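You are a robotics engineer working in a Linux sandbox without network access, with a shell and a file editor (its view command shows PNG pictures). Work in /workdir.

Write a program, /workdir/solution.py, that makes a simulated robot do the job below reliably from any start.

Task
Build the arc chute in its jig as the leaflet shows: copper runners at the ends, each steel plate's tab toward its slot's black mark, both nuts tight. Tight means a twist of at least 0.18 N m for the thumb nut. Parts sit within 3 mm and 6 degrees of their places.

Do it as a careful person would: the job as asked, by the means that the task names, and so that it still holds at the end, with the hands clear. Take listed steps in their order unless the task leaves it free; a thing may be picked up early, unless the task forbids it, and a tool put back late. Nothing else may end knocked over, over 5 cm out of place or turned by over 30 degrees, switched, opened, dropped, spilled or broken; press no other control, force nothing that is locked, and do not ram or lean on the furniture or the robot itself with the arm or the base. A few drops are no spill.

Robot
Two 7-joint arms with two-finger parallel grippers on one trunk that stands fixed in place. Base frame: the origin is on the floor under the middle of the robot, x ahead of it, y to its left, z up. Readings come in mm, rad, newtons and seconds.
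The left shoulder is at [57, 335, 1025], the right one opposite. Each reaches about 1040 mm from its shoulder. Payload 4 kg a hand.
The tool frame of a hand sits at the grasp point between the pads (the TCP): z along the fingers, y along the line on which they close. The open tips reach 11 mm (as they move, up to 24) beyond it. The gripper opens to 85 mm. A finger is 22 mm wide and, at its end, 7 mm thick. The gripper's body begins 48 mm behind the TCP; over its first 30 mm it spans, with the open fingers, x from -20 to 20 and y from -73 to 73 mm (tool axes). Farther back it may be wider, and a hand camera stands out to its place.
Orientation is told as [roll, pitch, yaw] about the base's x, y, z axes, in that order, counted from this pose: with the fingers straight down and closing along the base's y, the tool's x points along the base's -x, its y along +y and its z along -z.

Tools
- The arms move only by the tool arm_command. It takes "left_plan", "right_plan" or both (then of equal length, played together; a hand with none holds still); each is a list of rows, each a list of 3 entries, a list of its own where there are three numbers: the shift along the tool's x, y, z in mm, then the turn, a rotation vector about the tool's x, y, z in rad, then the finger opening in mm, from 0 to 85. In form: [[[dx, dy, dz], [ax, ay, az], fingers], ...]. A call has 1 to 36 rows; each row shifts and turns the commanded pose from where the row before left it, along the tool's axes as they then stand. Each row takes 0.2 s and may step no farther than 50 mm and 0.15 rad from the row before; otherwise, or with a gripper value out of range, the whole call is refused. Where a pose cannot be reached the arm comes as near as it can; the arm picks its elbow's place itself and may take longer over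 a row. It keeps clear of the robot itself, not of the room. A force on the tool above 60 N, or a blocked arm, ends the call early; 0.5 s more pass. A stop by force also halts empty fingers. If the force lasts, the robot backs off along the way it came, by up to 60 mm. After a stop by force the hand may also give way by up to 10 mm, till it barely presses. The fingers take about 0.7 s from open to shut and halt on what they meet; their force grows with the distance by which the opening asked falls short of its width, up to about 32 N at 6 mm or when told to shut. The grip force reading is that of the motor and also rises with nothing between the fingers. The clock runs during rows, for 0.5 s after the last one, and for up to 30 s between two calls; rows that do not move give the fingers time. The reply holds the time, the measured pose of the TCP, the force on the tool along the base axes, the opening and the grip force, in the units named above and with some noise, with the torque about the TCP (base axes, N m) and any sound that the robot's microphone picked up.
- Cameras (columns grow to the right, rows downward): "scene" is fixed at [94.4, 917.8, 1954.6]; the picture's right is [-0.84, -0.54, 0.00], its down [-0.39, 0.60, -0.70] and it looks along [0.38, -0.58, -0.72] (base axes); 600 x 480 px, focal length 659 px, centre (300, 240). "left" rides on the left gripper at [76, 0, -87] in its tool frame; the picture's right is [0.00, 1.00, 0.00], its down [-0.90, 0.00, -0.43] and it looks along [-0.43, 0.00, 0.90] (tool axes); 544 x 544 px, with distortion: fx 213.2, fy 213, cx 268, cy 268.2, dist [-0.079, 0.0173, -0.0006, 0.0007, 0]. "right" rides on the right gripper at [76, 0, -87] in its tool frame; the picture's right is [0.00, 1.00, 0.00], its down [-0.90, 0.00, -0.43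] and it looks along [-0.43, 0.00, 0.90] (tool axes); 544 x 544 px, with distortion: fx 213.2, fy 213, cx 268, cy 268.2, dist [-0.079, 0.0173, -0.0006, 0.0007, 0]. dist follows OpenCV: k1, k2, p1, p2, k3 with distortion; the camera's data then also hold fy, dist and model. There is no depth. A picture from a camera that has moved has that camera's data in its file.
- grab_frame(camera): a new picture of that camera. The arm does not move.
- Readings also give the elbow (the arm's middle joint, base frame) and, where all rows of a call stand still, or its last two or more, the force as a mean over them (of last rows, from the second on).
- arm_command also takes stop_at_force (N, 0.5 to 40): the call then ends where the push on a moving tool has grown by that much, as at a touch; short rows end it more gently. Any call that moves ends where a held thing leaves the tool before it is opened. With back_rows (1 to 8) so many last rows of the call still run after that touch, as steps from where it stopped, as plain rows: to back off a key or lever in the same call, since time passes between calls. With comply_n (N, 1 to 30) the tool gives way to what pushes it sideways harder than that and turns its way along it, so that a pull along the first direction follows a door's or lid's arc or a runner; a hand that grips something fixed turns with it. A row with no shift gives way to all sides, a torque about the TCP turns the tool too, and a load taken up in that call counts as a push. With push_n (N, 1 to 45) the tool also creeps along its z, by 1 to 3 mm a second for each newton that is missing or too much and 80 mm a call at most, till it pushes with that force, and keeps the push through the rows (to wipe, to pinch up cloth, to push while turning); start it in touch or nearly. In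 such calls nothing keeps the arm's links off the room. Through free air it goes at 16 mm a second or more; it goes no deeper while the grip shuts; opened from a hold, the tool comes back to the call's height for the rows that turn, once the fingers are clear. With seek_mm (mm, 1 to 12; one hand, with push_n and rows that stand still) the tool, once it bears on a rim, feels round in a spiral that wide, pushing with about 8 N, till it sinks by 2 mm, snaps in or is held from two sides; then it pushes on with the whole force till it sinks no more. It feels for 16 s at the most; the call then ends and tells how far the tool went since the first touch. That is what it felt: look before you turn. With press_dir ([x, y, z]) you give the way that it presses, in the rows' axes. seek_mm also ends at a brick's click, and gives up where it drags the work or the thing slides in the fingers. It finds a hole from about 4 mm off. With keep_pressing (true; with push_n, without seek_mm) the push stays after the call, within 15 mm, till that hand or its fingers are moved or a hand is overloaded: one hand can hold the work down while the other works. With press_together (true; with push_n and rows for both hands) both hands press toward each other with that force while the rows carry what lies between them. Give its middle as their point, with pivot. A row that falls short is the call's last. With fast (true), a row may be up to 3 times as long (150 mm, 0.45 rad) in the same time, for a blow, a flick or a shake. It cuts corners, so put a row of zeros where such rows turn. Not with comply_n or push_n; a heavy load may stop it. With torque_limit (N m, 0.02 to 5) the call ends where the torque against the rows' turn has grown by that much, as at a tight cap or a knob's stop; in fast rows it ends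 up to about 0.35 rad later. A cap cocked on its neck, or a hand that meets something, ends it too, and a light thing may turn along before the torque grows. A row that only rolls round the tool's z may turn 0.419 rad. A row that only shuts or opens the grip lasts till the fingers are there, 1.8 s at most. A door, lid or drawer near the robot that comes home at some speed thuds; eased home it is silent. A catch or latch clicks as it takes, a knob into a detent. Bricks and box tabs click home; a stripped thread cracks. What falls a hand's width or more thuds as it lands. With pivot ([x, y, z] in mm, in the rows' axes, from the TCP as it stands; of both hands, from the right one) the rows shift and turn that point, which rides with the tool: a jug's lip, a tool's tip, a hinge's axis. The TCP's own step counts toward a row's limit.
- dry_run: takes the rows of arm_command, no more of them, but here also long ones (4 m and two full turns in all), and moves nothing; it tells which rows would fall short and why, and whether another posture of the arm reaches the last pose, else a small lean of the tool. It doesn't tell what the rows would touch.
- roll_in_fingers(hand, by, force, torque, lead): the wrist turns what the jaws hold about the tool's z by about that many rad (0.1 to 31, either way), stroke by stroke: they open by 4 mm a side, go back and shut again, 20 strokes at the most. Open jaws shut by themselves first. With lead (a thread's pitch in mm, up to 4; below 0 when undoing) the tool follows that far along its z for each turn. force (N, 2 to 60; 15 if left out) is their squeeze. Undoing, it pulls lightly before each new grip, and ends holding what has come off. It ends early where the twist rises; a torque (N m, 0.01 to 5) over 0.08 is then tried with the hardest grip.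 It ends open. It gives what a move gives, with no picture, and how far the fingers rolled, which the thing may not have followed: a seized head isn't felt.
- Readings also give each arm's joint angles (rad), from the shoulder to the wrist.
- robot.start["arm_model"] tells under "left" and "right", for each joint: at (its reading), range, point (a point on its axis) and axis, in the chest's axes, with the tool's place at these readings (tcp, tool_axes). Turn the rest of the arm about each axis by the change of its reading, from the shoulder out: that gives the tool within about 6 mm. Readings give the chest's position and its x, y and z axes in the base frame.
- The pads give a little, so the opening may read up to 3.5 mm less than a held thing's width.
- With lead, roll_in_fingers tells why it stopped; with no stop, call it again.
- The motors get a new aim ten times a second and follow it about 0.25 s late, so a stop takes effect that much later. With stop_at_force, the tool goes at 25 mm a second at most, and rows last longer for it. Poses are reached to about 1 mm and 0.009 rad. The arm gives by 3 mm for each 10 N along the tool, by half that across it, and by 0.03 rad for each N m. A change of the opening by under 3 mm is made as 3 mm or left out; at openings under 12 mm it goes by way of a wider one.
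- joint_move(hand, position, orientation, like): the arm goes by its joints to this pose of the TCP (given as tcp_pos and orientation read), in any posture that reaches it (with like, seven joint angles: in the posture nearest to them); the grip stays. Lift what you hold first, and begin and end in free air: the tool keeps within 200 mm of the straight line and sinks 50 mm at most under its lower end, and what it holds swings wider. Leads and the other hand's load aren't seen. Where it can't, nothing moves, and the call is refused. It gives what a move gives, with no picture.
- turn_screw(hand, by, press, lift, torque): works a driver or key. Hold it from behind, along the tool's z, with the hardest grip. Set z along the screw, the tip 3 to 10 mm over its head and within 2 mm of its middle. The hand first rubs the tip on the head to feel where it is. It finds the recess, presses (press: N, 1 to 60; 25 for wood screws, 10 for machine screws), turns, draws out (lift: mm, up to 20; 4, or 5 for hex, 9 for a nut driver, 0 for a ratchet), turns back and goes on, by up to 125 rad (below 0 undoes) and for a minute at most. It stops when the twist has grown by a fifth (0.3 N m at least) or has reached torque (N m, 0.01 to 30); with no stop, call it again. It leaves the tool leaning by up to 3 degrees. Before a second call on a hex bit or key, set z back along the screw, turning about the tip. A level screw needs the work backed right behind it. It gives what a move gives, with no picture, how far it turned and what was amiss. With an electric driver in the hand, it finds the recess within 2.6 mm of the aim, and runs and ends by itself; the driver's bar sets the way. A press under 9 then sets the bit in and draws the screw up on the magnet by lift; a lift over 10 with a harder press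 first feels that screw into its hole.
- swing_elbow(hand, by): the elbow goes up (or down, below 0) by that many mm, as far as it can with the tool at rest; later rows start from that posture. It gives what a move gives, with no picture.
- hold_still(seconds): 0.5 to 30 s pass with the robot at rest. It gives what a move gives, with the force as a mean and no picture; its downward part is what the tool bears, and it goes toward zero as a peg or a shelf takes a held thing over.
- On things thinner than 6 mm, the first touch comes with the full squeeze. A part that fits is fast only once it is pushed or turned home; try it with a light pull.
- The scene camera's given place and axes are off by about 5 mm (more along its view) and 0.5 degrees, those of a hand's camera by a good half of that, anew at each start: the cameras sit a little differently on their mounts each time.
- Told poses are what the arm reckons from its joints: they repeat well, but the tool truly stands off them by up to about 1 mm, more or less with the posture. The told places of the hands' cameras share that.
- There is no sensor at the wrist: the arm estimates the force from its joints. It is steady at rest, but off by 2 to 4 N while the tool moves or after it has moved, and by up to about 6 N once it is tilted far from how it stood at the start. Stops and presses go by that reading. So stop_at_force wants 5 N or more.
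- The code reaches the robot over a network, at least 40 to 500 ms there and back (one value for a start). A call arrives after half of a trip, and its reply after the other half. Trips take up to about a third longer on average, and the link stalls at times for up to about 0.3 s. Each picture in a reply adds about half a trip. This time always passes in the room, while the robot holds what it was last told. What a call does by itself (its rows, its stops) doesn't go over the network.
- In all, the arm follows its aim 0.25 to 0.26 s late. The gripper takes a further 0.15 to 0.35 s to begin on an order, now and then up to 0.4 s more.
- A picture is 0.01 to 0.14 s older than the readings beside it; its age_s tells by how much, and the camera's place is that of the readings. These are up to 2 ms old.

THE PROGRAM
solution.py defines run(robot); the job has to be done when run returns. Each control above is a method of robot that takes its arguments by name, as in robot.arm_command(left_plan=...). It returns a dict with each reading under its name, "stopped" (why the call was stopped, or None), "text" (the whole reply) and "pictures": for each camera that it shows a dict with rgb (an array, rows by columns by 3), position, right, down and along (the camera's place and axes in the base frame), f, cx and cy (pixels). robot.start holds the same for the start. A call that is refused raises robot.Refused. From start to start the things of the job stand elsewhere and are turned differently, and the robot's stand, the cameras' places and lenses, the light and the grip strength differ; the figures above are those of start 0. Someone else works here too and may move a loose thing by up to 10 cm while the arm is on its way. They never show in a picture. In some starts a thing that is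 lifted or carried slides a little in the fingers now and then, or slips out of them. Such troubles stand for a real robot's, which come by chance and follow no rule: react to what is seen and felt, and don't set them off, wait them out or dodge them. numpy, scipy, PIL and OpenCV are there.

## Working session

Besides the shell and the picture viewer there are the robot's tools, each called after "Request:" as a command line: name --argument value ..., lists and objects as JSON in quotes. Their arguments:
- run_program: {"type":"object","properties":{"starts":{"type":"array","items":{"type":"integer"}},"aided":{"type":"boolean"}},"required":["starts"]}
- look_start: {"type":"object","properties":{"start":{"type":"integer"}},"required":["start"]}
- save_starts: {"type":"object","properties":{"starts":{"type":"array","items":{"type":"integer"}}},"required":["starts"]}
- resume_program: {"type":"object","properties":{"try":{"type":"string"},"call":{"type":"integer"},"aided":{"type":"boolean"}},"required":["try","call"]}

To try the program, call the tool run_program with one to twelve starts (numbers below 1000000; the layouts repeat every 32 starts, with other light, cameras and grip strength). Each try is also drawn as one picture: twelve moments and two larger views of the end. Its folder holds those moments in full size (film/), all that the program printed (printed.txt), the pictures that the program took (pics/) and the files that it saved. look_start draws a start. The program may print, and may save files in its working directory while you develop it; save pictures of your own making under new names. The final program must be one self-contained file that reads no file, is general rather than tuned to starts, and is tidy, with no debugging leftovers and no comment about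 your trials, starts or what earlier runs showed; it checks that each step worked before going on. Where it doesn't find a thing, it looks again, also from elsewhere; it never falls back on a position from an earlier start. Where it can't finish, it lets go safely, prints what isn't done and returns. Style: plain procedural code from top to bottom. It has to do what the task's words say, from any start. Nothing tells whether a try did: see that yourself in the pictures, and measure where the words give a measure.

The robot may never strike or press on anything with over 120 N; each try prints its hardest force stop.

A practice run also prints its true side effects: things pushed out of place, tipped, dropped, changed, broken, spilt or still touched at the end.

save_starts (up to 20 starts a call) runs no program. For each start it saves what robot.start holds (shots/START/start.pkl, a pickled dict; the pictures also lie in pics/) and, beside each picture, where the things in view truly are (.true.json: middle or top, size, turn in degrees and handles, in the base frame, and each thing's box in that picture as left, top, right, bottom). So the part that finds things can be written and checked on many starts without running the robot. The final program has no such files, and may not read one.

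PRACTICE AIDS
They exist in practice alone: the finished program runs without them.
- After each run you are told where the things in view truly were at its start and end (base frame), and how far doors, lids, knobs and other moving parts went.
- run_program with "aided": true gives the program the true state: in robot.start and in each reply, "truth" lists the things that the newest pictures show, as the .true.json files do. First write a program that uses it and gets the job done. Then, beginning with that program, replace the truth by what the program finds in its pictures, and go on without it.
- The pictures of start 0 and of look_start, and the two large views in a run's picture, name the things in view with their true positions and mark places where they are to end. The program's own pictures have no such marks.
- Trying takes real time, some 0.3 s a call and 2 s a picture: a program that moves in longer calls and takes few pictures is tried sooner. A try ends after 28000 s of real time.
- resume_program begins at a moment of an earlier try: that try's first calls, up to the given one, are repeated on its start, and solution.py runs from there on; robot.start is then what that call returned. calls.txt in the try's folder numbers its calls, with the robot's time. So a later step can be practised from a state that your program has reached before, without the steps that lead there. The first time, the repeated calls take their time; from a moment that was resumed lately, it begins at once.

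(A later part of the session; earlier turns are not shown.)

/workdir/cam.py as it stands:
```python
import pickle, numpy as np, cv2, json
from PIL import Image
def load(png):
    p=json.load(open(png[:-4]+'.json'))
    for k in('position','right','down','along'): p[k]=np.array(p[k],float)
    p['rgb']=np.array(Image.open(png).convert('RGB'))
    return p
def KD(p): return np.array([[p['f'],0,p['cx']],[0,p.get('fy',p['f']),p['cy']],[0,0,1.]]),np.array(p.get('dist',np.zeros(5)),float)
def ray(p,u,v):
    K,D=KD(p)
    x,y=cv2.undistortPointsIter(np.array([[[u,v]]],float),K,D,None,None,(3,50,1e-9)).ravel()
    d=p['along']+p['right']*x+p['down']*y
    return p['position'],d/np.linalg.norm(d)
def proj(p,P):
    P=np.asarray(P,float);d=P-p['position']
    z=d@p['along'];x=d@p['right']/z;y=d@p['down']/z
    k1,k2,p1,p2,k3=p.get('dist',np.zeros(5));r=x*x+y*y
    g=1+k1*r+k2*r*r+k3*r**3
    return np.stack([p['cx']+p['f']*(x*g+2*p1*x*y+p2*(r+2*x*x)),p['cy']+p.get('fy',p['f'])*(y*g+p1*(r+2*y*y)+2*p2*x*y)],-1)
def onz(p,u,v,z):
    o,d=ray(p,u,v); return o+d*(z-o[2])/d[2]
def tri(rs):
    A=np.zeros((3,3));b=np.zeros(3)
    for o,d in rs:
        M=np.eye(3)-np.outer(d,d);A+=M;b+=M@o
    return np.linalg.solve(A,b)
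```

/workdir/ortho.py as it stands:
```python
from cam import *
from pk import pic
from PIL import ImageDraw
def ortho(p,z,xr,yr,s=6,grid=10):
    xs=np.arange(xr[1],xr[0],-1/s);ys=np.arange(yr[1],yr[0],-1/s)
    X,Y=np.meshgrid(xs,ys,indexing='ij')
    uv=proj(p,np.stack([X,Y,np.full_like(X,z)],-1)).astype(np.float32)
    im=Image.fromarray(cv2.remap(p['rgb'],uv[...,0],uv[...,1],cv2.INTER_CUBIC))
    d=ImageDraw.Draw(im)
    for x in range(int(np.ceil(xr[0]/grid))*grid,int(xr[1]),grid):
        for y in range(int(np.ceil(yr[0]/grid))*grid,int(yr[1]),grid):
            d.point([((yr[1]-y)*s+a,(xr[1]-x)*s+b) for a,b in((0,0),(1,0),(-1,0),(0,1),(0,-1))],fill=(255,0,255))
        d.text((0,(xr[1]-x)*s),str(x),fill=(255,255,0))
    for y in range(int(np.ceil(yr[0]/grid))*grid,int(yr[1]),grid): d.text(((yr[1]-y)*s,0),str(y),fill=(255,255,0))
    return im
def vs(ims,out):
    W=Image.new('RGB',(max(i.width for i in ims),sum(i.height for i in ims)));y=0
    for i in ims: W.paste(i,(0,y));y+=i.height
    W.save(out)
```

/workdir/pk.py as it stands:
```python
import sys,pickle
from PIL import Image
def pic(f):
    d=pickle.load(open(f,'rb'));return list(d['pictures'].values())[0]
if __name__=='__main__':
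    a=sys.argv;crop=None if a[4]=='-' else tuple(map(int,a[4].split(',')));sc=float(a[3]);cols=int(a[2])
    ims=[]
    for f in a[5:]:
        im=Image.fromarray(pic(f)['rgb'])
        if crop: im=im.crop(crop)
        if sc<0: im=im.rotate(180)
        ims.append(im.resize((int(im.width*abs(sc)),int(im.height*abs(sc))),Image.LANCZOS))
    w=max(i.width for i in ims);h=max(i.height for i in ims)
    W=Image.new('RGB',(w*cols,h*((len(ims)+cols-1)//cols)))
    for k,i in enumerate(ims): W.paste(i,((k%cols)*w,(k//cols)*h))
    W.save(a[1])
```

View /workdir/v/a.png

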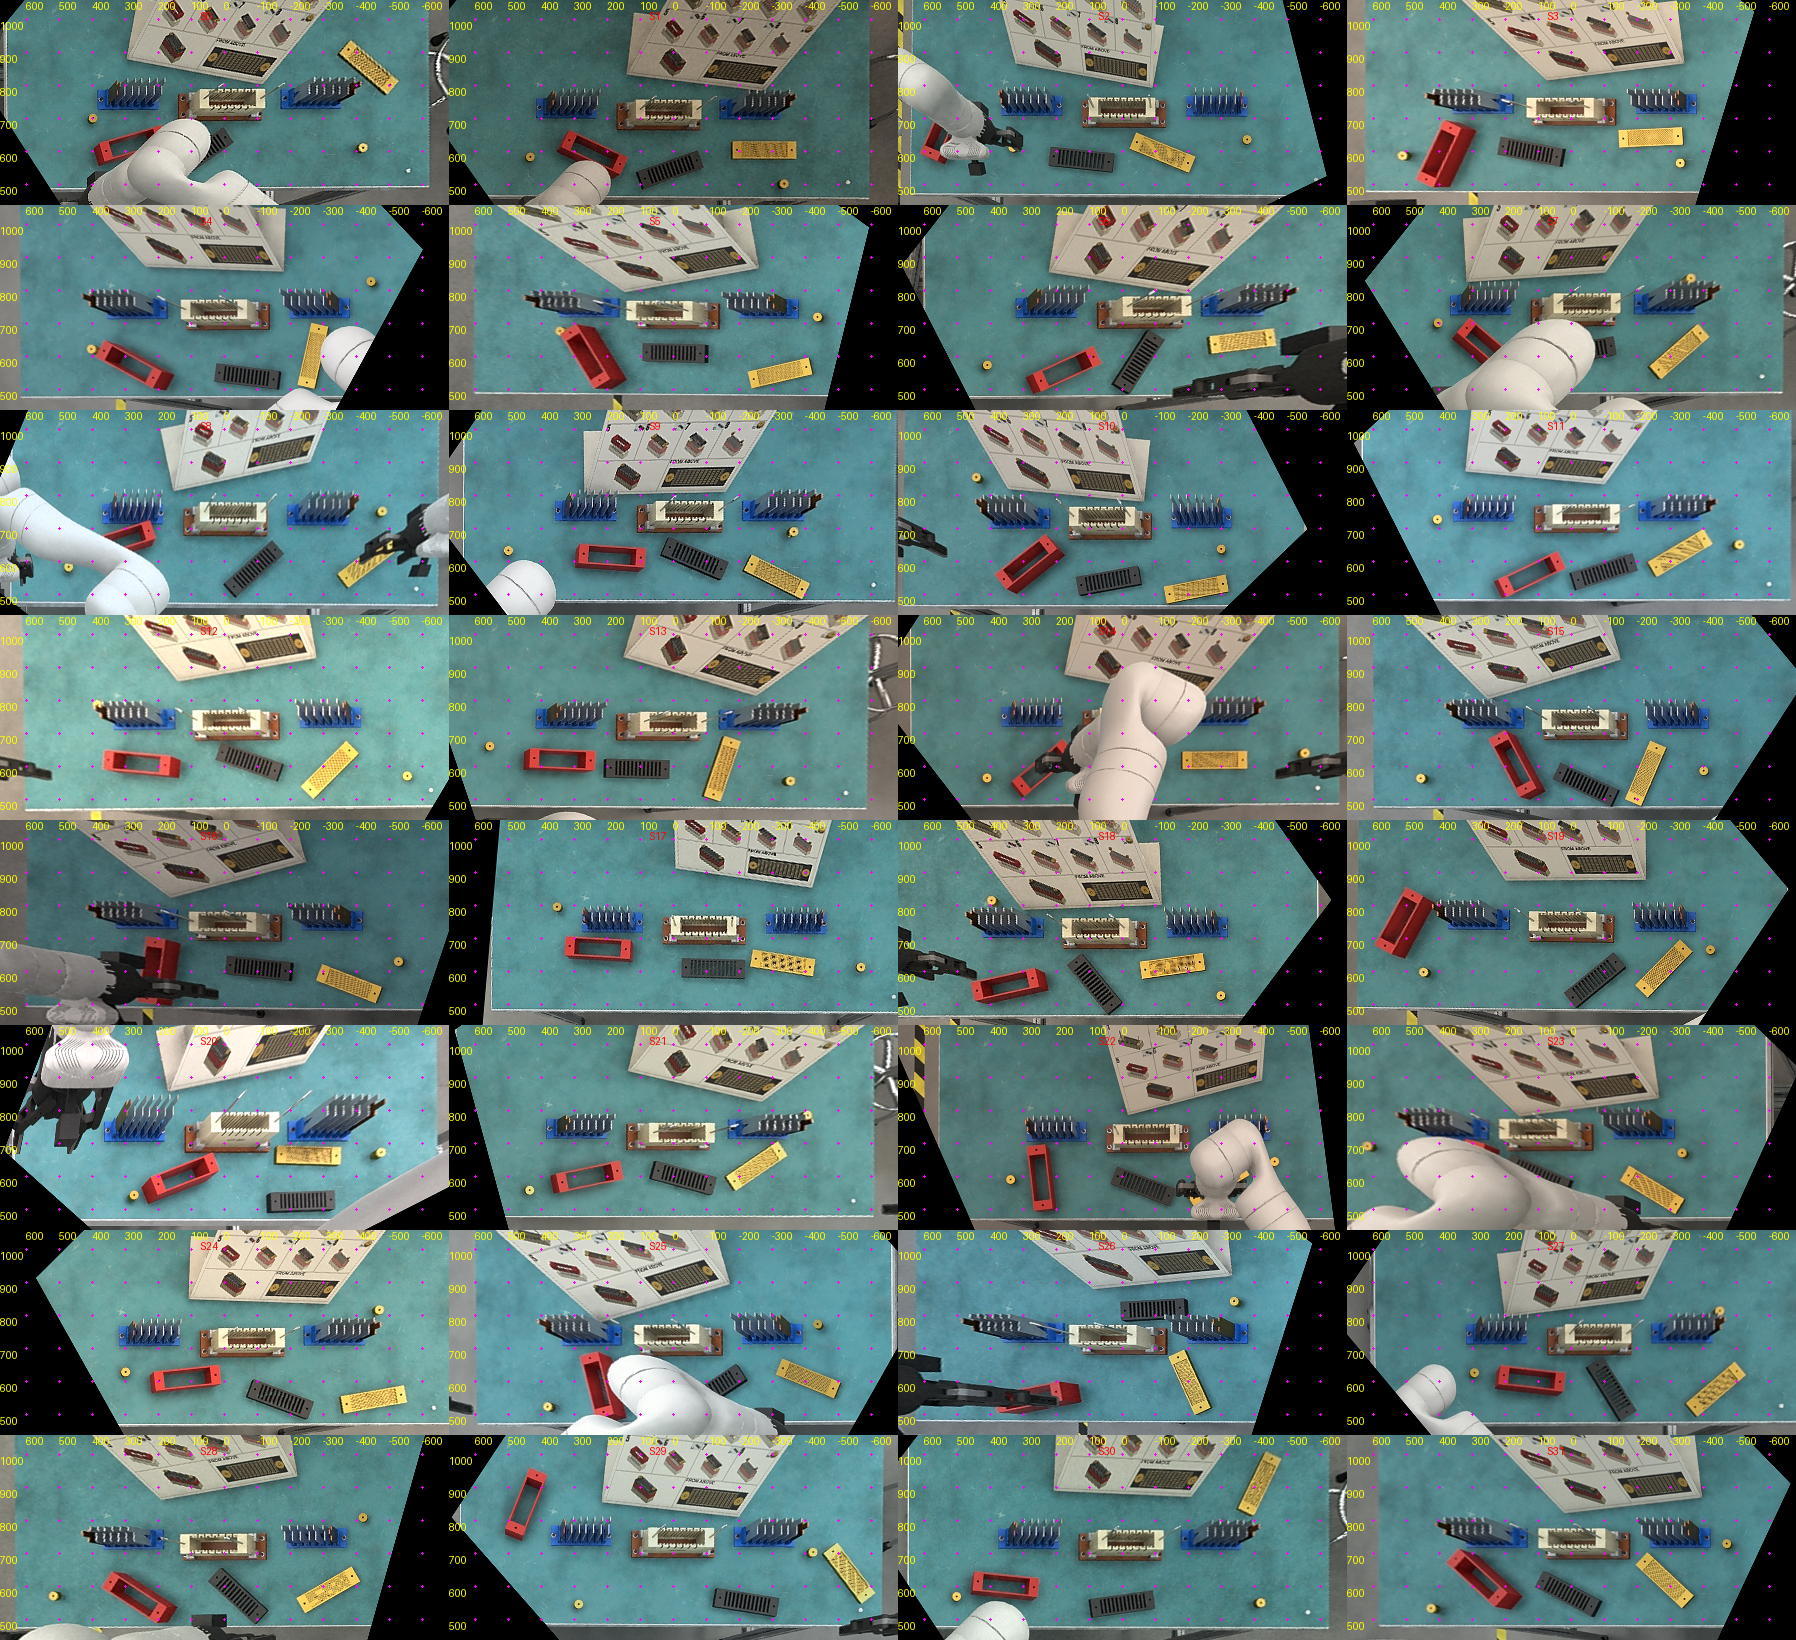

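```bash
cd /workdir; cat > lib1.py <<'E'
import numpy as np, pickle, json
from scipy.spatial.transform import Rotation as Rot
np.set_printoptions(precision=2,suppress=True,linewidth=170)
R0=np.diag([-1.,1,-1])
def rot(o): return Rot.from_euler('xyz',o).as_matrix()@R0
def rv(v): return Rot.from_rotvec(v).as_matrix()
def lg(R): return Rot.from_matrix(R).as_rotvec()
def tool(yaw,tilt,az=0):
    ax=np.array([np.sin(np.radians(az)),-np.cos(np.radians(az)),0])
    return rv(ax*np.radians(tilt))@rv([0,0,np.radians(yaw)])@R0
def eul(R): return Rot.from_matrix(R@R0).as_euler('xyz').tolist()
ST={};CMD={};W={'left':85,'right':85}
def upd(r):
    for k,v in r.items():
        if k!='pictures': ST[k]=v
    return r
def pose(h): return np.array(ST[h+'_tcp_pos'],float),rot(ST[h+'_orientation'])
def init(robot):
    upd(robot.start)
    for h in W: CMD[h]=pose(h)
def rows(p,R,p1,R1,w,step=40,ang=0.14):
    v=lg(R.T@R1)
    n=int(max(1,np.ceil(np.linalg.norm(p1-p)/step),np.ceil(np.linalg.norm(v)/ang)))
    return [[((R@rv(v*i/n)).T@(p1-p)/n).tolist(),(v/n).tolist(),w] for i in range(n)]
def show(h,tag,r):
    p,R=pose(h);pc,Rc=CMD[h]
    print(f"{tag:10s} t={r['clock']:.1f} p={p} err={p-pc} rot={lg(R@Rc.T)*1000} F={r[h+'_ft_force']} T={r[h+'_wrist_torque']} w={r[h+'_width']} g={r[h+'_finger_force']} {r['stopped'] or ''}",[k for k in r if k not in KNOWN and 'allow' not in k])
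KNOWN={a+b for a in('left_','right_') for b in('tcp_pos','orientation','ft_force','wrist_torque','width','finger_force','joint angles','elbow')}|{'stopped','text','clock','chest position','chest axes','truth','pictures'}
def go(robot,h,p1=None,R1=None,w=None,step=40,hold=0,tag='go',**k):
    p,R=CMD[h]
    p1=p if p1 is None else np.array(p1,float);R1=R if R1 is None else R1
    if w is not None: W[h]=w
    pl=rows(p,R,p1,R1,W[h],step)+[[[0,0,0],[0,0,0],W[h]]]*hold
    while pl:
        r=upd(robot.arm_command(**{h+'_plan':pl[:36]},**k)); pl=pl[36:]
        if r['stopped']: break
    CMD[h]=(p1,R1)
    show(h,tag,r)
    if r['stopped']: CMD[h]=pose(h)
    return r
def by(robot,h,d,**k): return go(robot,h,CMD[h][0]+d,**k)
def jm(robot,h,p,R,like):
    r=upd(robot.joint_move(hand=h,position=list(p),orientation=eul(R),like=like));CMD[h]=(np.array(p,float),R);show(h,'jm',r)
def snap(robot,c,name):
    r=robot.grab_frame(camera=c)
    pickle.dump({**ST,**r},open(f'{name}.pkl','wb'))
    return r
E
cat lib1.py > solution.py; cat >> solution.py <<'E'
def run(robot):
    init(robot)
    h='left';T=tool(180,25)
    for a,s in(('left',1),('right',-1)): jm(robot,a,[620,280*s,950],T,[0.1,0.8,0,1.2,0,0.8,0])
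    go(robot,h,[700,100,900])
    for i in range(3): go(robot,h,hold=2,tag='hold')
    for d in ([.3,0,0],[.3,0,0],[.3,0,0],[-.5,0,0],[-.5,0,0],[0,.3,0],[0,.3,0],[0,.3,0],[0,-.5,0],[0,-.5,0],[0,0,-5],[0,0,-5],[0,0,5],[0,0,-20]): by(robot,h,d,tag=str(d))
    show(h,'still',upd(robot.hold_still(seconds=3)))
    go(robot,h,[700,100,900])
    for w in (85,50,14,6,0):
        go(robot,h,w=w);snap(robot,h,f'w{w}')
    go(robot,h,[740,215,870],w=14);snap(robot,h,'p0')
    go(robot,h,[753,215,833],step=15);snap(robot,h,'p1')
    go(robot,h,w=0);snap(robot,h,'p2')
    by(robot,h,[0,0,70],step=10);snap(robot,h,'p3')
    go(robot,h,[600,100,900]);snap(robot,h,'p4')
    go(robot,'right',[600,-100,930],tool(270,0))
    go(robot,'right',[600,20,840],tool(270,70,90));snap(robot,'right','q0')
    go(robot,'right',[600,40,840],tool(270,80,90));snap(robot,'right','q1')
    go(robot,'right',[600,-20,840],tool(270,80,90))
    go(robot,h,[600,100,930],tool(180,0));
    go(robot,'right',[600,10,860],tool(270,80,90));snap(robot,'right','q2')
    go(robot,h,[600,100,930],tool(90,0));snap(robot,'right','q3')
    snap(robot,'scene','s')
E
```

```text
(no output)
```

Request:
run_program --starts '[0]' --aided true

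```text
start 0: the program ran to its end; ended at 61 s after 54 calls; force stops 0; side effects: chute plate6 is still touched; picture: runs/005_start0/film.png
truly, at the start (base frame, mm): arc runner middle [750.0, 345.0, 784.0], turned -90.0 degrees; splitter plate middle [750.0, 323.0, 784.0], turned -90.0 degrees; splitter plate middle [750.0, 301.0, 784.0], turned -90.0 degrees; splitter plate middle [750.0, 281.0, 784.0], turned -90.0 degrees; splitter plate middle [750.0, 259.0, 784.0], turned -90.0 degrees; splitter plate middle [750.0, 237.0, 784.0], turned -90.0 degrees; splitter plate middle [750.0, 215.0, 784.0], turned -90.0 degrees; splitter plate middle [750.0, -213.0, 784.0], turned -90.0 degrees; splitter plate middle [750.0, -235.0, 784.0], turned -90.0 degrees; splitter plate middle [750.0, -257.0, 784.0], turned -90.0 degrees; splitter plate middle [750.0, -281.0, 784.0], turned -90.0 degrees; splitter plate middle [750.0, -301.0, 784.0], turned -90.0 degrees; splitter plate middle [750.0, -325.0, 784.0], turned -90.0 degrees; arc runner middle [750.0, -345.0, 784.0], turned -90.0 degrees; chute hood middle [603.0, 284.0, 759.0], turned 106.0 degrees; flame filter middle [842.0, -453.0, 744.0], turned -131.0 degrees
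truly, at the end (base frame, mm): arc runner middle [750.0, 345.0, 784.0], turned -90.0 degrees; splitter plate middle [750.0, 323.0, 784.0], turned -90.0 degrees; splitter plate middle [750.0, 301.0, 784.0], turned -90.0 degrees; splitter plate middle [750.0, 281.0, 784.0], turned -90.0 degrees; splitter plate middle [750.0, 259.0, 784.0], turned -90.0 degrees; splitter plate middle [750.0, 237.0, 784.0], turned -90.0 degrees; splitter plate middle [600.0, 123.0, 888.0], turned -180.0 degrees; splitter plate middle [750.0, -213.0, 784.0], turned -90.0 degrees; splitter plate middle [750.0, -235.0, 784.0], turned -90.0 degrees; chute hood middle [603.0, 284.0, 759.0], turned 106.0 degrees; flame filter middle [842.0, -453.0, 744.0], turned -131.0 degrees; vent grille middle [583.0, 58.0, 746.0], turned -55.0 degrees; thumb nut middle [689.0, 392.0, 748.0], turned 11.0 degrees; thumb nut middle [595.0, -425.0, 748.0], turned -17.0 degrees; chute housing middle [725.0, 0.0, 807.0], turned -90.0 degrees; leaflet middle [927.0, 59.0, 873.0], turned -101.0 degrees
mean force', 'right_mean force']
go         t=35.8 p=[699.8  99.9 900.2] err=[-0.2 -0.1  0.2] rot=[ 0.   -1.67  1.59] F=[-0.1, -0.4, -0.5] T=[0.03, 0.03, 0.01] w=50.4 g=0.0  ['left_mean force', 'right_mean force']
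go         t=37.3 p=[699.8  99.9 900.3] err=[-0.2 -0.1  0.3] rot=[ 0.   -1.67  1.59] F=[0.0, -0.3, -0.4] T=[0.02, 0.04, 0.01] w=14.3 g=0.1  ['left_mean force', 'right_mean force']
go         t=38.5 p=[699.8  99.9 900.3] err=[-0.2 -0.1  0.3] rot=[ 0.   -1.67  1.59] F=[-0.1, -0.4, -0.3] T=[0.03, 0.04, 0.02] w=6.8 g=0.1  ['left_mean force', 'right_mean force']
go         t=39.8 p=[699.8  99.9 900.3] err=[-0.2 -0.1  0.3] rot=[ 0.   -1.67  1.59] F=[0.0, -0.3, -0.3] T=[0.02, 0.05, 0.01] w=0.0 g=25.7  ['left_mean force', 'right_mean force']
go         t=41.4 p=[740.  215.2 870.2] err=[0.  0.2 0.2] rot=[ 0.   -0.67  1.59] F=[-0.1, 0.7, 0.7] T=[-0.03, 0.35, -0.15] w=14.0 g=0.0  []
go         t=42.7 p=[753.3 214.6 833.3] err=[ 0.3 -0.4  0.3] rot=[ 0.   -1.67  1.59] F=[-0.2, -0.4, 0.6] T=[0.01, 0.16, -0.15] w=14.0 g=0.0  []
go         t=44.1 p=[753.1 214.6 832.9] err=[ 0.1 -0.4 -0.1] rot=[ 0.   -1.67  1.59] F=[0.1, -0.5, 1.0] T=[-0.04, 0.2, -0.12] w=2.3 g=26.3  ['left_mean force', 'right_mean force']
go         t=46.2 p=[753.2 214.9 904.2] err=[ 0.2 -0.1  1.2] rot=[ 0.   -1.67  1.59] F=[-0.6, 0.3, -0.7] T=[-0.05, 0.08, -0.27] w=2.3 g=26.4  []
go         t=48.1 p=[599.5 100.1 900.9] err=[-0.5  0.1  0.9] rot=[-0.    0.33  1.59] F=[-0.8, -0.7, -1.5] T=[0.26, -0.06, -0.02] w=2.3 g=26.4  []
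go         t=51.2 p=[ 599.9 -100.2  929.6] err=[-0.1 -0.2 -0.4] rot=[-2.  -2.  -3.2] F=[-0.2, 0.2, 0.4] T=[0.18, -0.1, -0.1] w=85.3 g=0.0  []
go         t=53.5 p=[601.1  19.9 840.9] err=[ 1.1 -0.1  0.9] rot=[-1.73 -1.72  0.1 ] F=[0.6, -2.0, -1.1] T=[0.35, 0.02, 0.06] w=85.3 g=0.1  []
go         t=54.6 p=[600.4  40.  840.1] err=[0.4 0.  0.1] rot=[-2.23 -3.17  1.07] F=[0.9, -2.6, -0.1] T=[0.37, -0.21, -0.07] w=85.3 g=0.1  []
go         t=55.6 p=[600.1 -19.6 840.1] err=[0.1 0.4 0.1] rot=[-3.22 -3.72  2.12] F=[-0.9, -1.4, -1.2] T=[0.38, 0.18, -0.16] w=85.3 g=0.1  []
go         t=57.0 p=[600.1 100.3 930.5] err=[0.1 0.3 0.5] rot=[-2.   -0.    1.59] F=[-0.4, 0.0, -0.1] T=[0.09, 0.05, -0.24] w=2.3 g=26.0  []
go         t=57.8 p=[600.7  10.1 860.3] err=[0.7 0.1 0.3] rot=[-5.23 -3.05  3.06] F=[0.2, -1.9, -1.1] T=[0.45, 0.01, -0.16] w=85.3 g=0.1  []
go         t=60.8 p=[600.  100.2 930.8] err=[0.  0.2 0.8] rot=[-4.  -0.   0.2] F=[-0.4, 0.3, -0.4] T=[-0.12, 0.22, -0.26] w=2.3 g=26.2  []
```

```bash
cd /workdir; R=runs/005_start0; head -24 $R/printed.txt | cut -c1-150; python3 pk.py v/a.png 3 2 130,100,410,420 $R/w85.pkl $R/w14.pkl $R/w0.pkl $R/p1.pkl $R/p3.pkl $R/p4.pkl; python3 pk.py v/b.png 2 2 60,0,484,400 $R/q0.pkl $R/q1.pkl $R/q2.pkl $R/q3.pkl; python3 -c "
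import pickle
for n in ('p4','q1','s'):
  for t in pickle.load(open('$R/'+n+'.pkl','rb'))['truth']:
    if t['name']!='splitter plate' or t['centre'][2]>790: print(n,t)
"
```

```text
jm         t=6.5 p=[620.3 280.  949.5] err=[ 0.3  0.  -0.5] rot=[ 4.53 -0.67  2.71] F=[-0.4, 0.8, 0.0] T=[-0.19, 0.24, -0.16] w=85.3 g=0.0  []
jm         t=13.1 p=[ 619.9 -279.7  949.4] err=[-0.1  0.3 -0.6] rot=[-3.63  1.33  0.9 ] F=[-0.2, -0.4, -0.5] T=[0.11, -0.11, -0.17] w=85.3 g=0.0  []
go         t=15.0 p=[699.5  99.4 899.3] err=[-0.5 -0.6 -0.7] rot=[1.81 0.33 2.44] F=[-0.7, 0.4, 1.0] T=[-0.07, 0.1, -0.13] w=85.3 g=0.0  []
hold       t=16.1 p=[700.4 100.2 899.8] err=[ 0.4  0.2 -0.2] rot=[ 0.   -1.67  1.59] F=[-0.8, 0.5, 0.4] T=[-0.08, 0.04, -0.06] w=85.3 g=0.0  ['left_me
hold       t=17.3 p=[700.5 100.2 900. ] err=[0.5 0.2 0. ] rot=[ 0.   -1.67  1.59] F=[-0.9, 0.4, 0.6] T=[-0.07, 0.04, -0.06] w=85.3 g=0.2  ['left_mean 
hold       t=18.5 p=[700.5 100.2 899.9] err=[ 0.5  0.2 -0.1] rot=[ 0.   -1.67  1.59] F=[-0.7, 0.3, 0.6] T=[-0.04, 0.06, -0.05] w=85.3 g=0.0  ['left_me
[0.3, 0, 0] t=19.2 p=[700.5 100.2 899.9] err=[ 0.2  0.2 -0.1] rot=[ 0.   -1.67  1.59] F=[-0.8, 0.3, 0.5] T=[-0.06, 0.05, -0.05] w=85.3 g=0.1  []
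[0.3, 0, 0] t=20.0 p=[700.5 100.2 899.9] err=[-0.1  0.2 -0.1] rot=[ 0.   -1.67  1.59] F=[-0.8, 0.4, 0.5] T=[-0.06, 0.04, -0.05] w=85.3 g=0.0  []
[0.3, 0, 0] t=20.9 p=[700.5 100.2 899.9] err=[-0.4  0.2 -0.1] rot=[ 0.   -1.67  1.59] F=[-0.8, 0.5, 0.3] T=[-0.07, 0.03, -0.06] w=85.3 g=0.0  []
[-0.5, 0, 0] t=21.7 p=[700.5 100.2 899.9] err=[ 0.1  0.2 -0.1] rot=[ 0.   -1.67  1.59] F=[-0.8, 0.5, 0.5] T=[-0.08, 0.05, -0.05] w=85.3 g=0.0  []
[-0.5, 0, 0] t=22.4 p=[700.5 100.2 899.9] err=[ 0.6  0.2 -0.1] rot=[ 0.   -1.67  1.59] F=[-0.7, 0.5, 0.4] T=[-0.08, 0.05, -0.06] w=85.3 g=0.0  []
[0, 0.3, 0] t=23.2 p=[700.5 100.2 899.9] err=[ 0.6 -0.1 -0.1] rot=[ 0.   -1.67  1.59] F=[-0.7, 0.5, 0.4] T=[-0.07, 0.06, -0.06] w=85.3 g=0.0  []
[0, 0.3, 0] t=24.0 p=[700.5 100.2 899.9] err=[ 0.6 -0.4 -0.1] rot=[ 0.   -1.67  1.59] F=[-0.7, 0.5, 0.5] T=[-0.08, 0.06, -0.06] w=85.3 g=0.1  []
[0, 0.3, 0] t=24.7 p=[699.8 101.  900. ] err=[-0.1  0.1  0. ] rot=[ 0.   -1.67  1.59] F=[-1.0, 0.3, 0.6] T=[0.03, -0.04, -0.11] w=85.3 g=0.2  []
[0, -0.5, 0] t=25.5 p=[699.8 100.8 900. ] err=[-0.1  0.4  0. ] rot=[ 0.   -1.67  1.59] F=[-0.9, 0.3, 0.5] T=[0.04, -0.02, -0.12] w=85.3 g=0.1  []
[0, -0.5, 0] t=26.2 p=[700.4 100.1 899.8] err=[ 0.5  0.2 -0.2] rot=[ 0.   -1.67  1.59] F=[-0.7, 0.5, 0.5] T=[-0.04, -0.09, -0.2] w=85.3 g=0.0  []
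[0, 0, -5] t=27.0 p=[700.3 100.  895.6] err=[0.4 0.1 0.6] rot=[-0.    0.33  1.59] F=[0.0, 0.6, 0.0] T=[0.06, 0.17, -0.12] w=85.3 g=0.1  []
[0, 0, -5] t=27.8 p=[699.9  99.5 890.4] err=[ 0.  -0.4  0.4] rot=[ 0.   -1.67  1.59] F=[-0.9, 0.4, 1.0] T=[-0.05, 0.19, -0.13] w=85.3 g=0.2  []
[0, 0, 5]  t=28.5 p=[700.6 100.5 895.4] err=[0.7 0.6 0.4] rot=[ 0.   -1.67  1.59] F=[0.5, -0.6, -0.1] T=[0.14, 0.15, -0.06] w=85.3 g=0.1  []
[0, 0, -20] t=29.3 p=[700.3  99.4 875.3] err=[ 0.4 -0.5  0.3] rot=[ 0.   -1.67  1.59] F=[-0.4, 0.8, 0.9] T=[-0.06, 0.23, -0.19] w=85.3 g=0.0  []
still      t=32.8 p=[700.   99.8 875. ] err=[ 0.1 -0.1  0. ] rot=[ 0.   -1.67  1.59] F=[-0.3, 0.9, 0.7] T=[-0.1, 0.32, -0.19] w=85.3 g=0.1  ['left_mea
go         t=33.6 p=[700.1  99.8 899.6] err=[ 0.1 -0.2 -0.4] rot=[ 0.   -0.67  1.59] F=[-0.2, -0.2, -0.4] T=[0.09, 0.15, -0.04] w=85.3 g=0.0  []
go         t=34.4 p=[699.8  99.9 900.4] err=[-0.2 -0.1  0.4] rot=[ 0.   -1.67  1.59] F=[-0.1, -0.3, -0.3] T=[0.02, 0.05, 0.01] w=85.3 g=0.0  ['left_me
go         t=35.8 p=[699.8  99.9 900.2] err=[-0.2 -0.1  0.2] rot=[ 0.   -1.67  1.59] F=[-0.1, -0.4, -0.5] T=[0.03, 0.03, 0.01] w=50.4 g=0.0  ['left_me
p4 {'name': 'arc runner', 'centre': [750.0, 345.0, 784.0], 'size': [2.0, 44.0, 78.0], 'yaw': -90.0, 'tilt': 2, 'foot_top_z': [745.0, 823.0]}
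p4 {'name': 'splitter plate', 'centre': [597.0, 100.0, 852.0], 'size': [2.0, 44.0, 78.0], 'yaw': -90.0, 'tilt': 0, 'foot_top_z': [813.0, 891.0]}
p4 {'name': 'arc runner', 'centre': [750.0, -345.0, 784.0], 'size': [2.0, 44.0, 78.0], 'yaw': -90.0, 'tilt': 2, 'foot_top_z': [745.0, 823.0]}
p4 {'name': 'chute hood', 'centre': [603.0, 284.0, 759.0], 'size': [192.0, 56.0, 39.0], 'yaw': 106.0, 'tilt': 0, 'foot_top_z': [740.0, 779.0]}
p4 {'name': 'flame filter', 'centre': [842.0, -453.0, 744.0], 'size': [192.0, 52.0, 8.0], 'yaw': -131.0, 'tilt': 0, 'foot_top_z': [740.0, 748.0]}
q1 {'name': 'arc runner', 'centre': [750.0, 345.0, 784.0], 'size': [2.0, 44.0, 78.0], 'yaw': -90.0, 'tilt': 2, 'foot_top_z': [745.0, 823.0]}
q1 {'name': 'splitter plate', 'centre': [597.0, 100.0, 852.0], 'size': [2.0, 44.0, 78.0], 'yaw': -90.0, 'tilt': 0, 'foot_top_z': [813.0, 891.0]}
q1 {'name': 'arc runner', 'centre': [750.0, -345.0, 784.0], 'size': [2.0, 44.0, 78.0], 'yaw': -90.0, 'tilt': 2, 'foot_top_z': [745.0, 823.0]}
q1 {'name': 'chute hood', 'centre': [603.0, 284.0, 759.0], 'size': [192.0, 56.0, 39.0], 'yaw': 106.0, 'tilt': 0, 'foot_top_z': [740.0, 779.0]}
q1 {'name': 'flame filter', 'centre': [842.0, -453.0, 744.0], 'size': [192.0, 52.0, 8.0], 'yaw': -131.0, 'tilt': 0, 'foot_top_z': [740.0, 748.0]}
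s {'name': 'arc runner', 'centre': [750.0, 345.0, 784.0], 'size': [2.0, 44.0, 78.0], 'yaw': -90.0, 'tilt': 2, 'foot_top_z': [745.0, 823.0]}
s {'name': 'splitter plate', 'centre': [600.0, 123.0, 888.0], 'size': [2.0, 44.0, 78.0], 'yaw': -180.0, 'tilt': 25, 'foot_top_z': [843.0, 932.0]}
s {'name': 'chute hood', 'centre': [603.0, 284.0, 759.0], 'size': [192.0, 56.0, 39.0], 'yaw': 106.0, 'tilt': 0, 'foot_top_z': [740.0, 779.0]}
s {'name': 'flame filter', 'centre': [842.0, -453.0, 744.0], 'size': [192.0, 52.0, 8.0], 'yaw': -131.0, 'tilt': 0, 'foot_top_z': [740.0, 748.0]}
s {'name': 'vent grille', 'centre': [583.0, 58.0, 746.0], 'size': [192.0, 56.0, 12.0], 'yaw': -55.0, 'tilt': 0, 'foot_top_z': [740.0, 752.0]}
s {'name': 'thumb nut', 'centre': [689.0, 392.0, 748.0], 'size': [27.0, 27.0, 16.0], 'yaw': 11.0, 'tilt': 0, 'foot_top_z': [740.0, 756.0]}
s {'name': 'thumb nut', 'centre': [595.0, -425.0, 748.0], 'size': [27.0, 27.0, 16.0], 'yaw': -17.0, 'tilt': 0, 'foot_top_z': [740.0, 756.0]}
s {'name': 'chute housing', 'centre': [725.0, 0.0, 807.0], 'size': [192.0, 56.0, 119.0], 'yaw': -90.0, 'tilt': 0, 'foot_top_z': [748.0, 867.0]}
s {'name': 'leaflet', 'centre': [927.0, 59.0, 873.0], 'size': [420.0, 193.0, 265.0], 'yaw': -101.0, 'tilt': 0, 'foot_top_z': [740.0, 1005.0]}
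```

View /workdir/v/a.png

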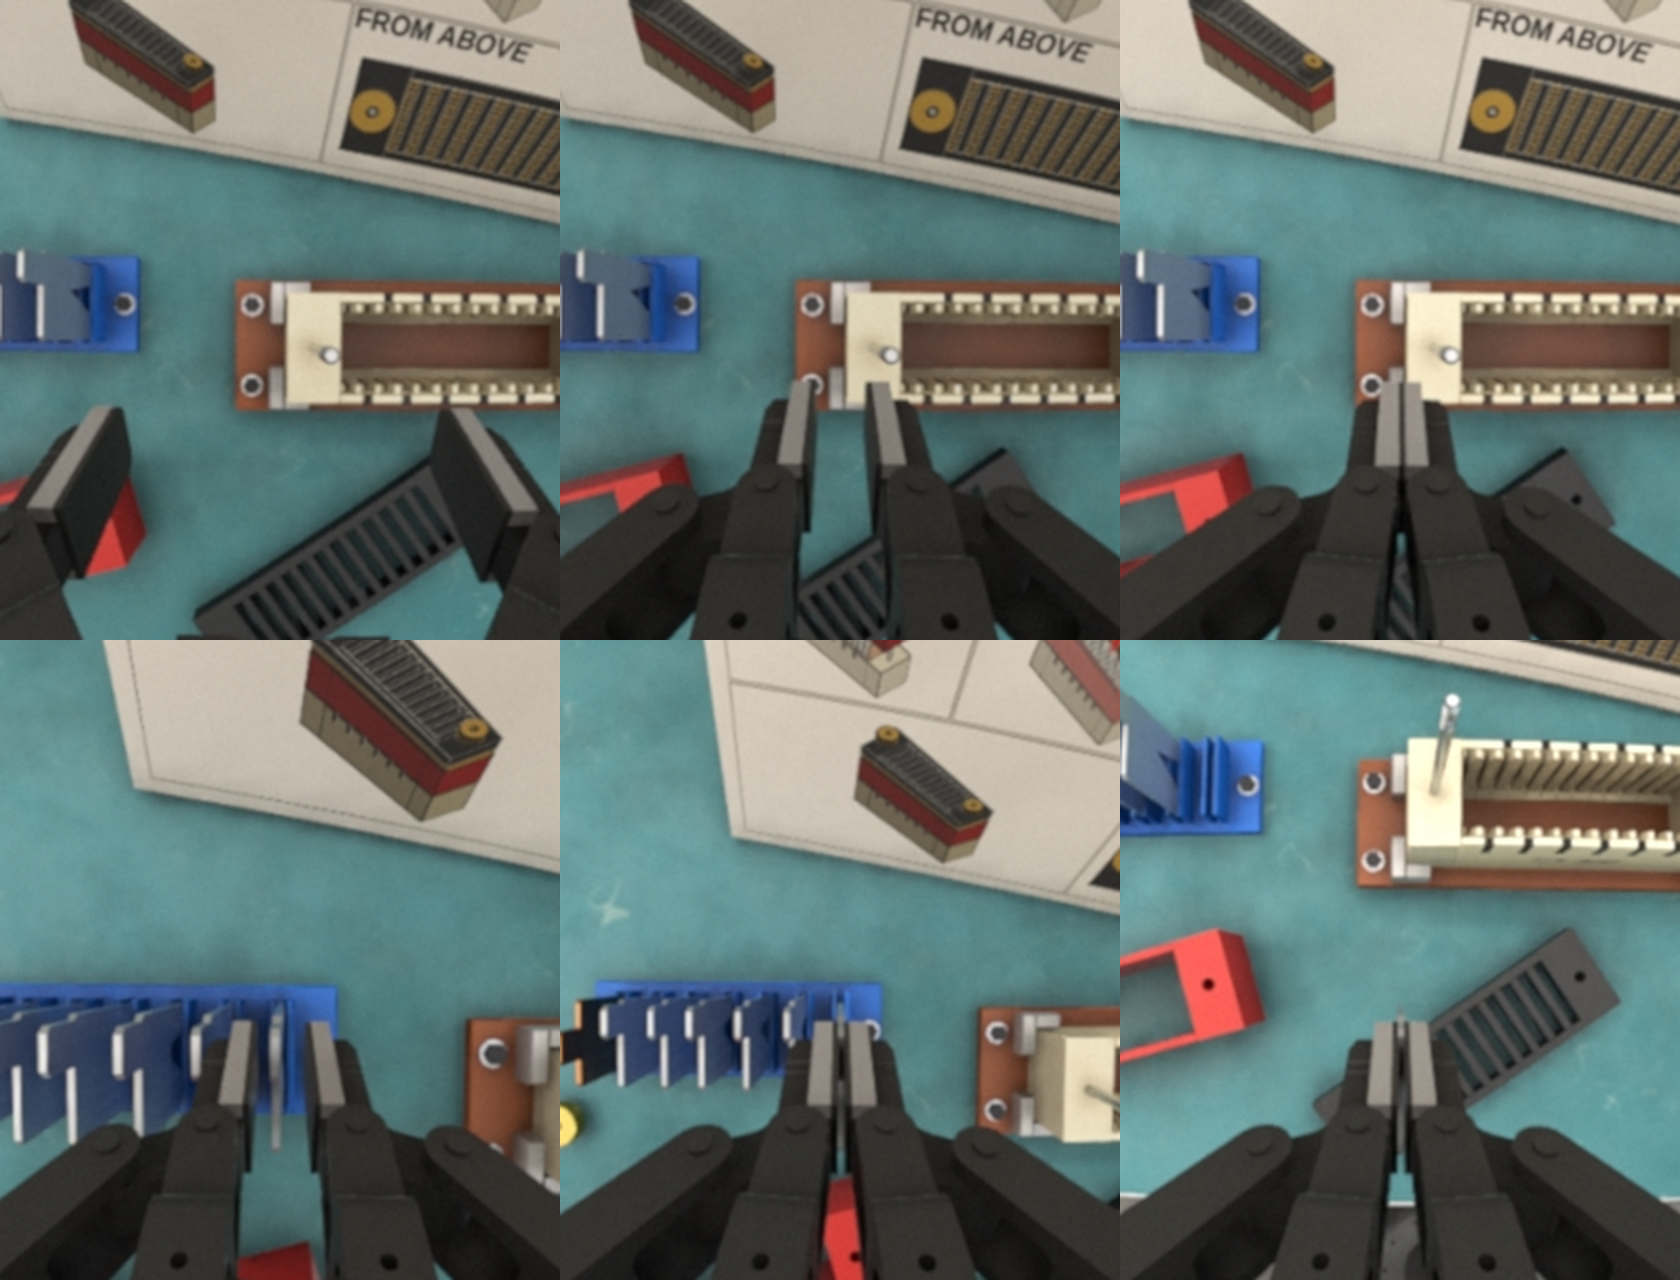

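View /workdir/v/b.png

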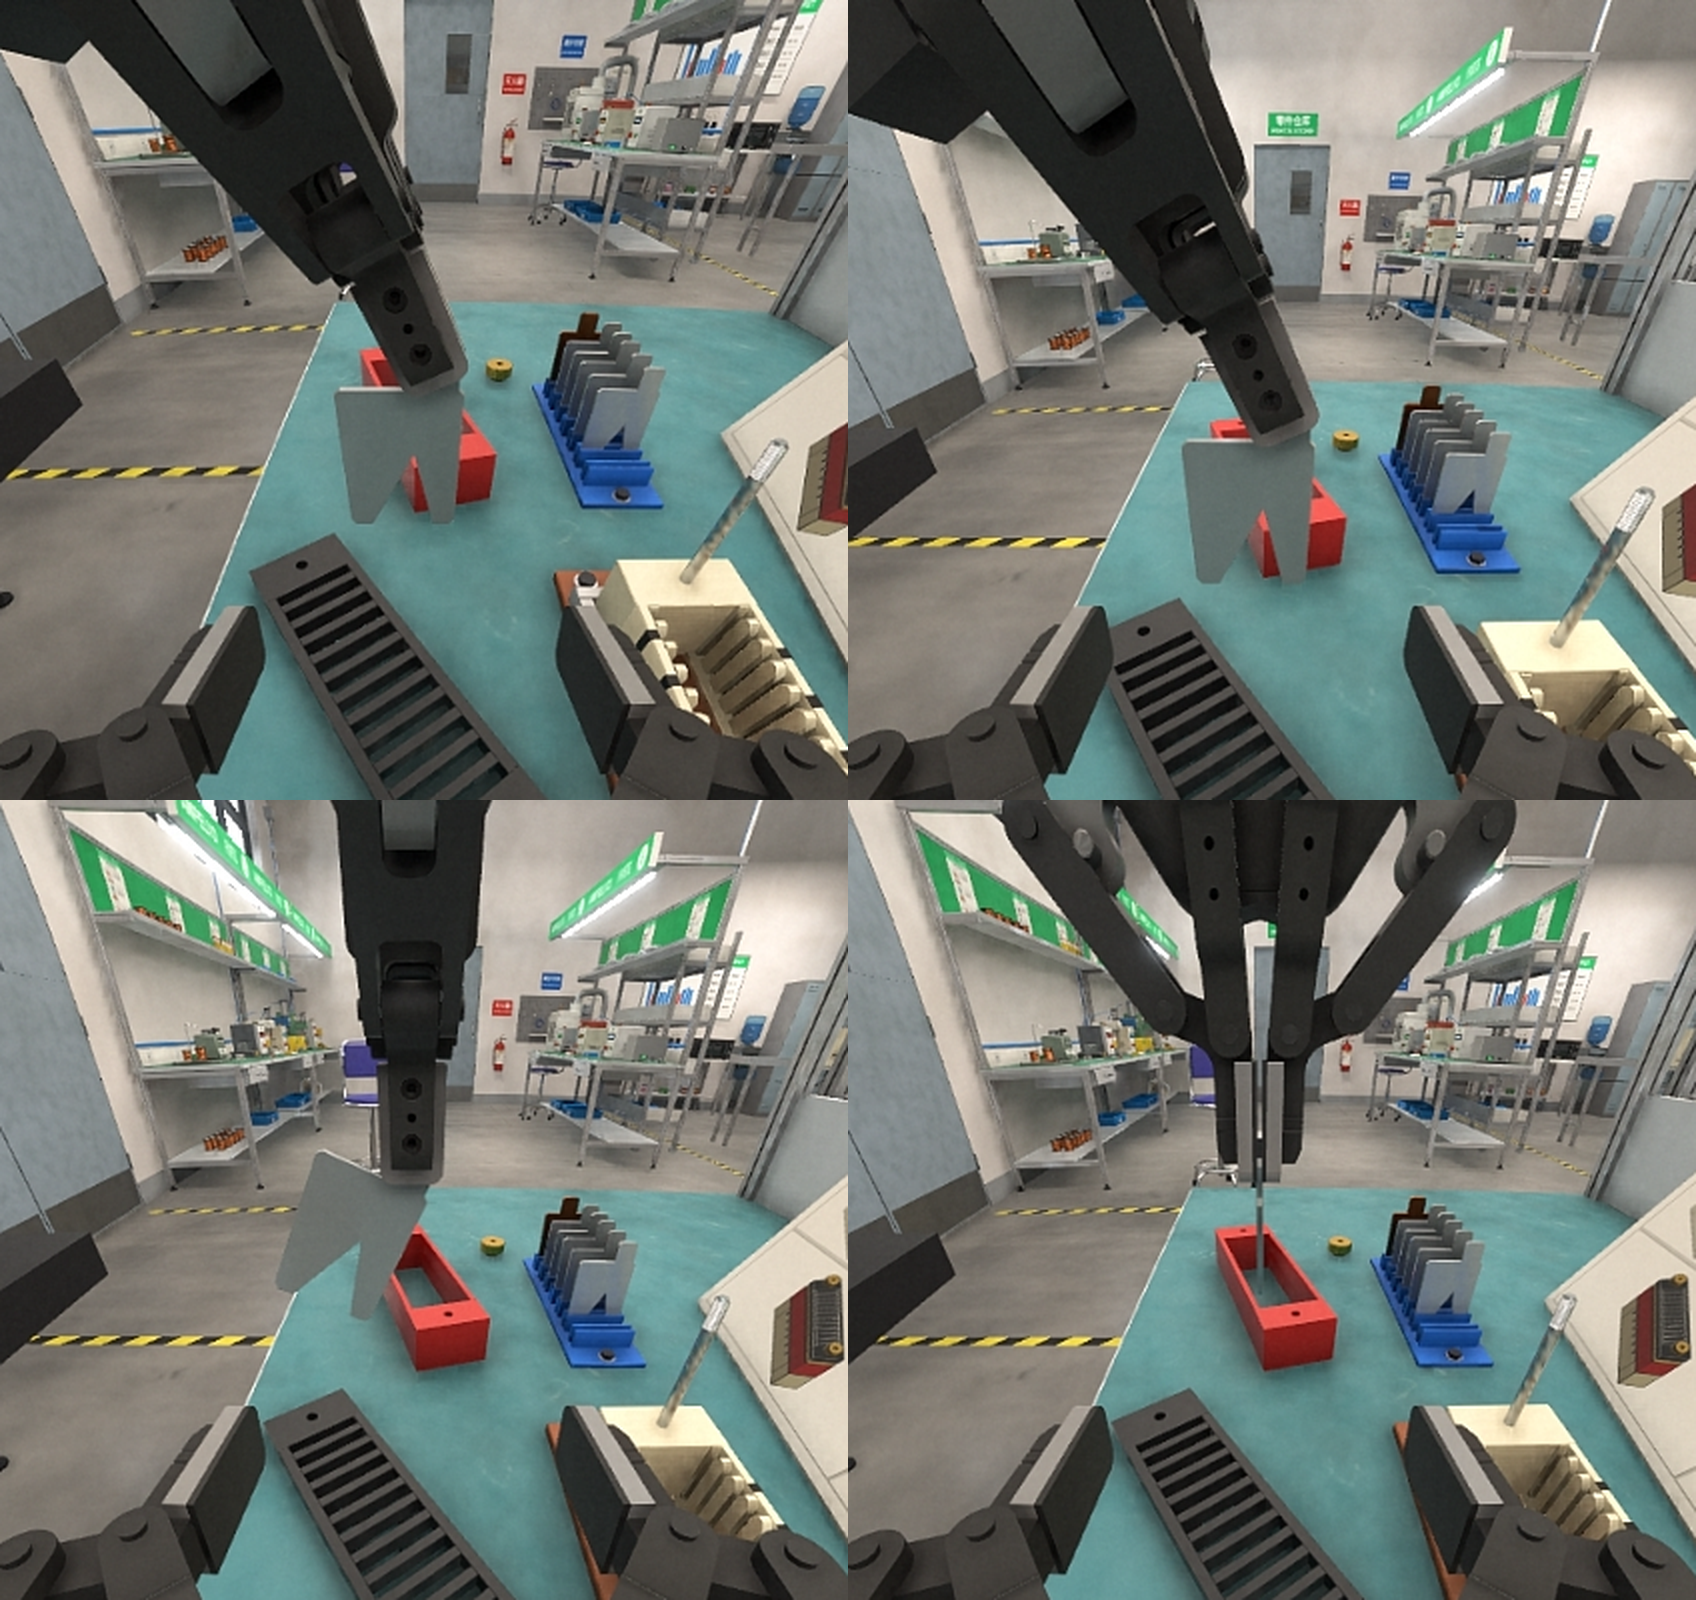

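```bash
cd /workdir; cat >> ortho.py <<'E'
def plane(p,o,e1,e2,r1,r2,s=8,grid=10):
    a=np.arange(r1[0],r1[1],1/s);b=np.arange(r2[1],r2[0],-1/s)
    B,A=np.meshgrid(b,a,indexing='ij')
    uv=proj(p,np.array(o)+A[...,None]*np.array(e1)+B[...,None]*np.array(e2)).astype(np.float32)
    im=Image.fromarray(cv2.remap(p['rgb'],uv[...,0],uv[...,1],cv2.INTER_CUBIC))
    d=ImageDraw.Draw(im)
    for x in range(int(np.ceil(r1[0]/grid))*grid,int(r1[1]),grid):
        for y in range(int(np.ceil(r2[0]/grid))*grid,int(r2[1]),grid):
            d.point([((x-r1[0])*s+a,(r2[1]-y)*s+b) for a,b in((0,0),(1,0),(-1,0),(0,1),(0,-1))],fill=(255,0,255))
            d.text((0,(r2[1]-y)*s),str(y),fill=(255,255,0))
        d.text(((x-r1[0])*s,0),str(x),fill=(255,255,0))
    return im
def hs(ims,out):
    W=Image.new('RGB',(sum(i.width for i in ims),max(i.height for i in ims)));y=0
    for i in ims: W.paste(i,(y,0));y+=i.width
    W.save(out)
E
python3 -c "
from ortho import *
R='runs/005_start0/'
q1,q3=pic(R+'q1.pkl'),pic(R+'q3.pkl')
a=plane(q1,[600,99,900.9],[1,0,0],[0,0,1],(-40,35),(-100,25),9)
q3['rgb']=(255*(q3['rgb']/255.)**.6).astype(np.uint8)
b=plane(q3,[600,89,930.8],[1,0,0],[0,0,1],(-55,55),(-50,75),9)
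hs([a,b],'v/a.png')
"
```

```text
(no output)
```

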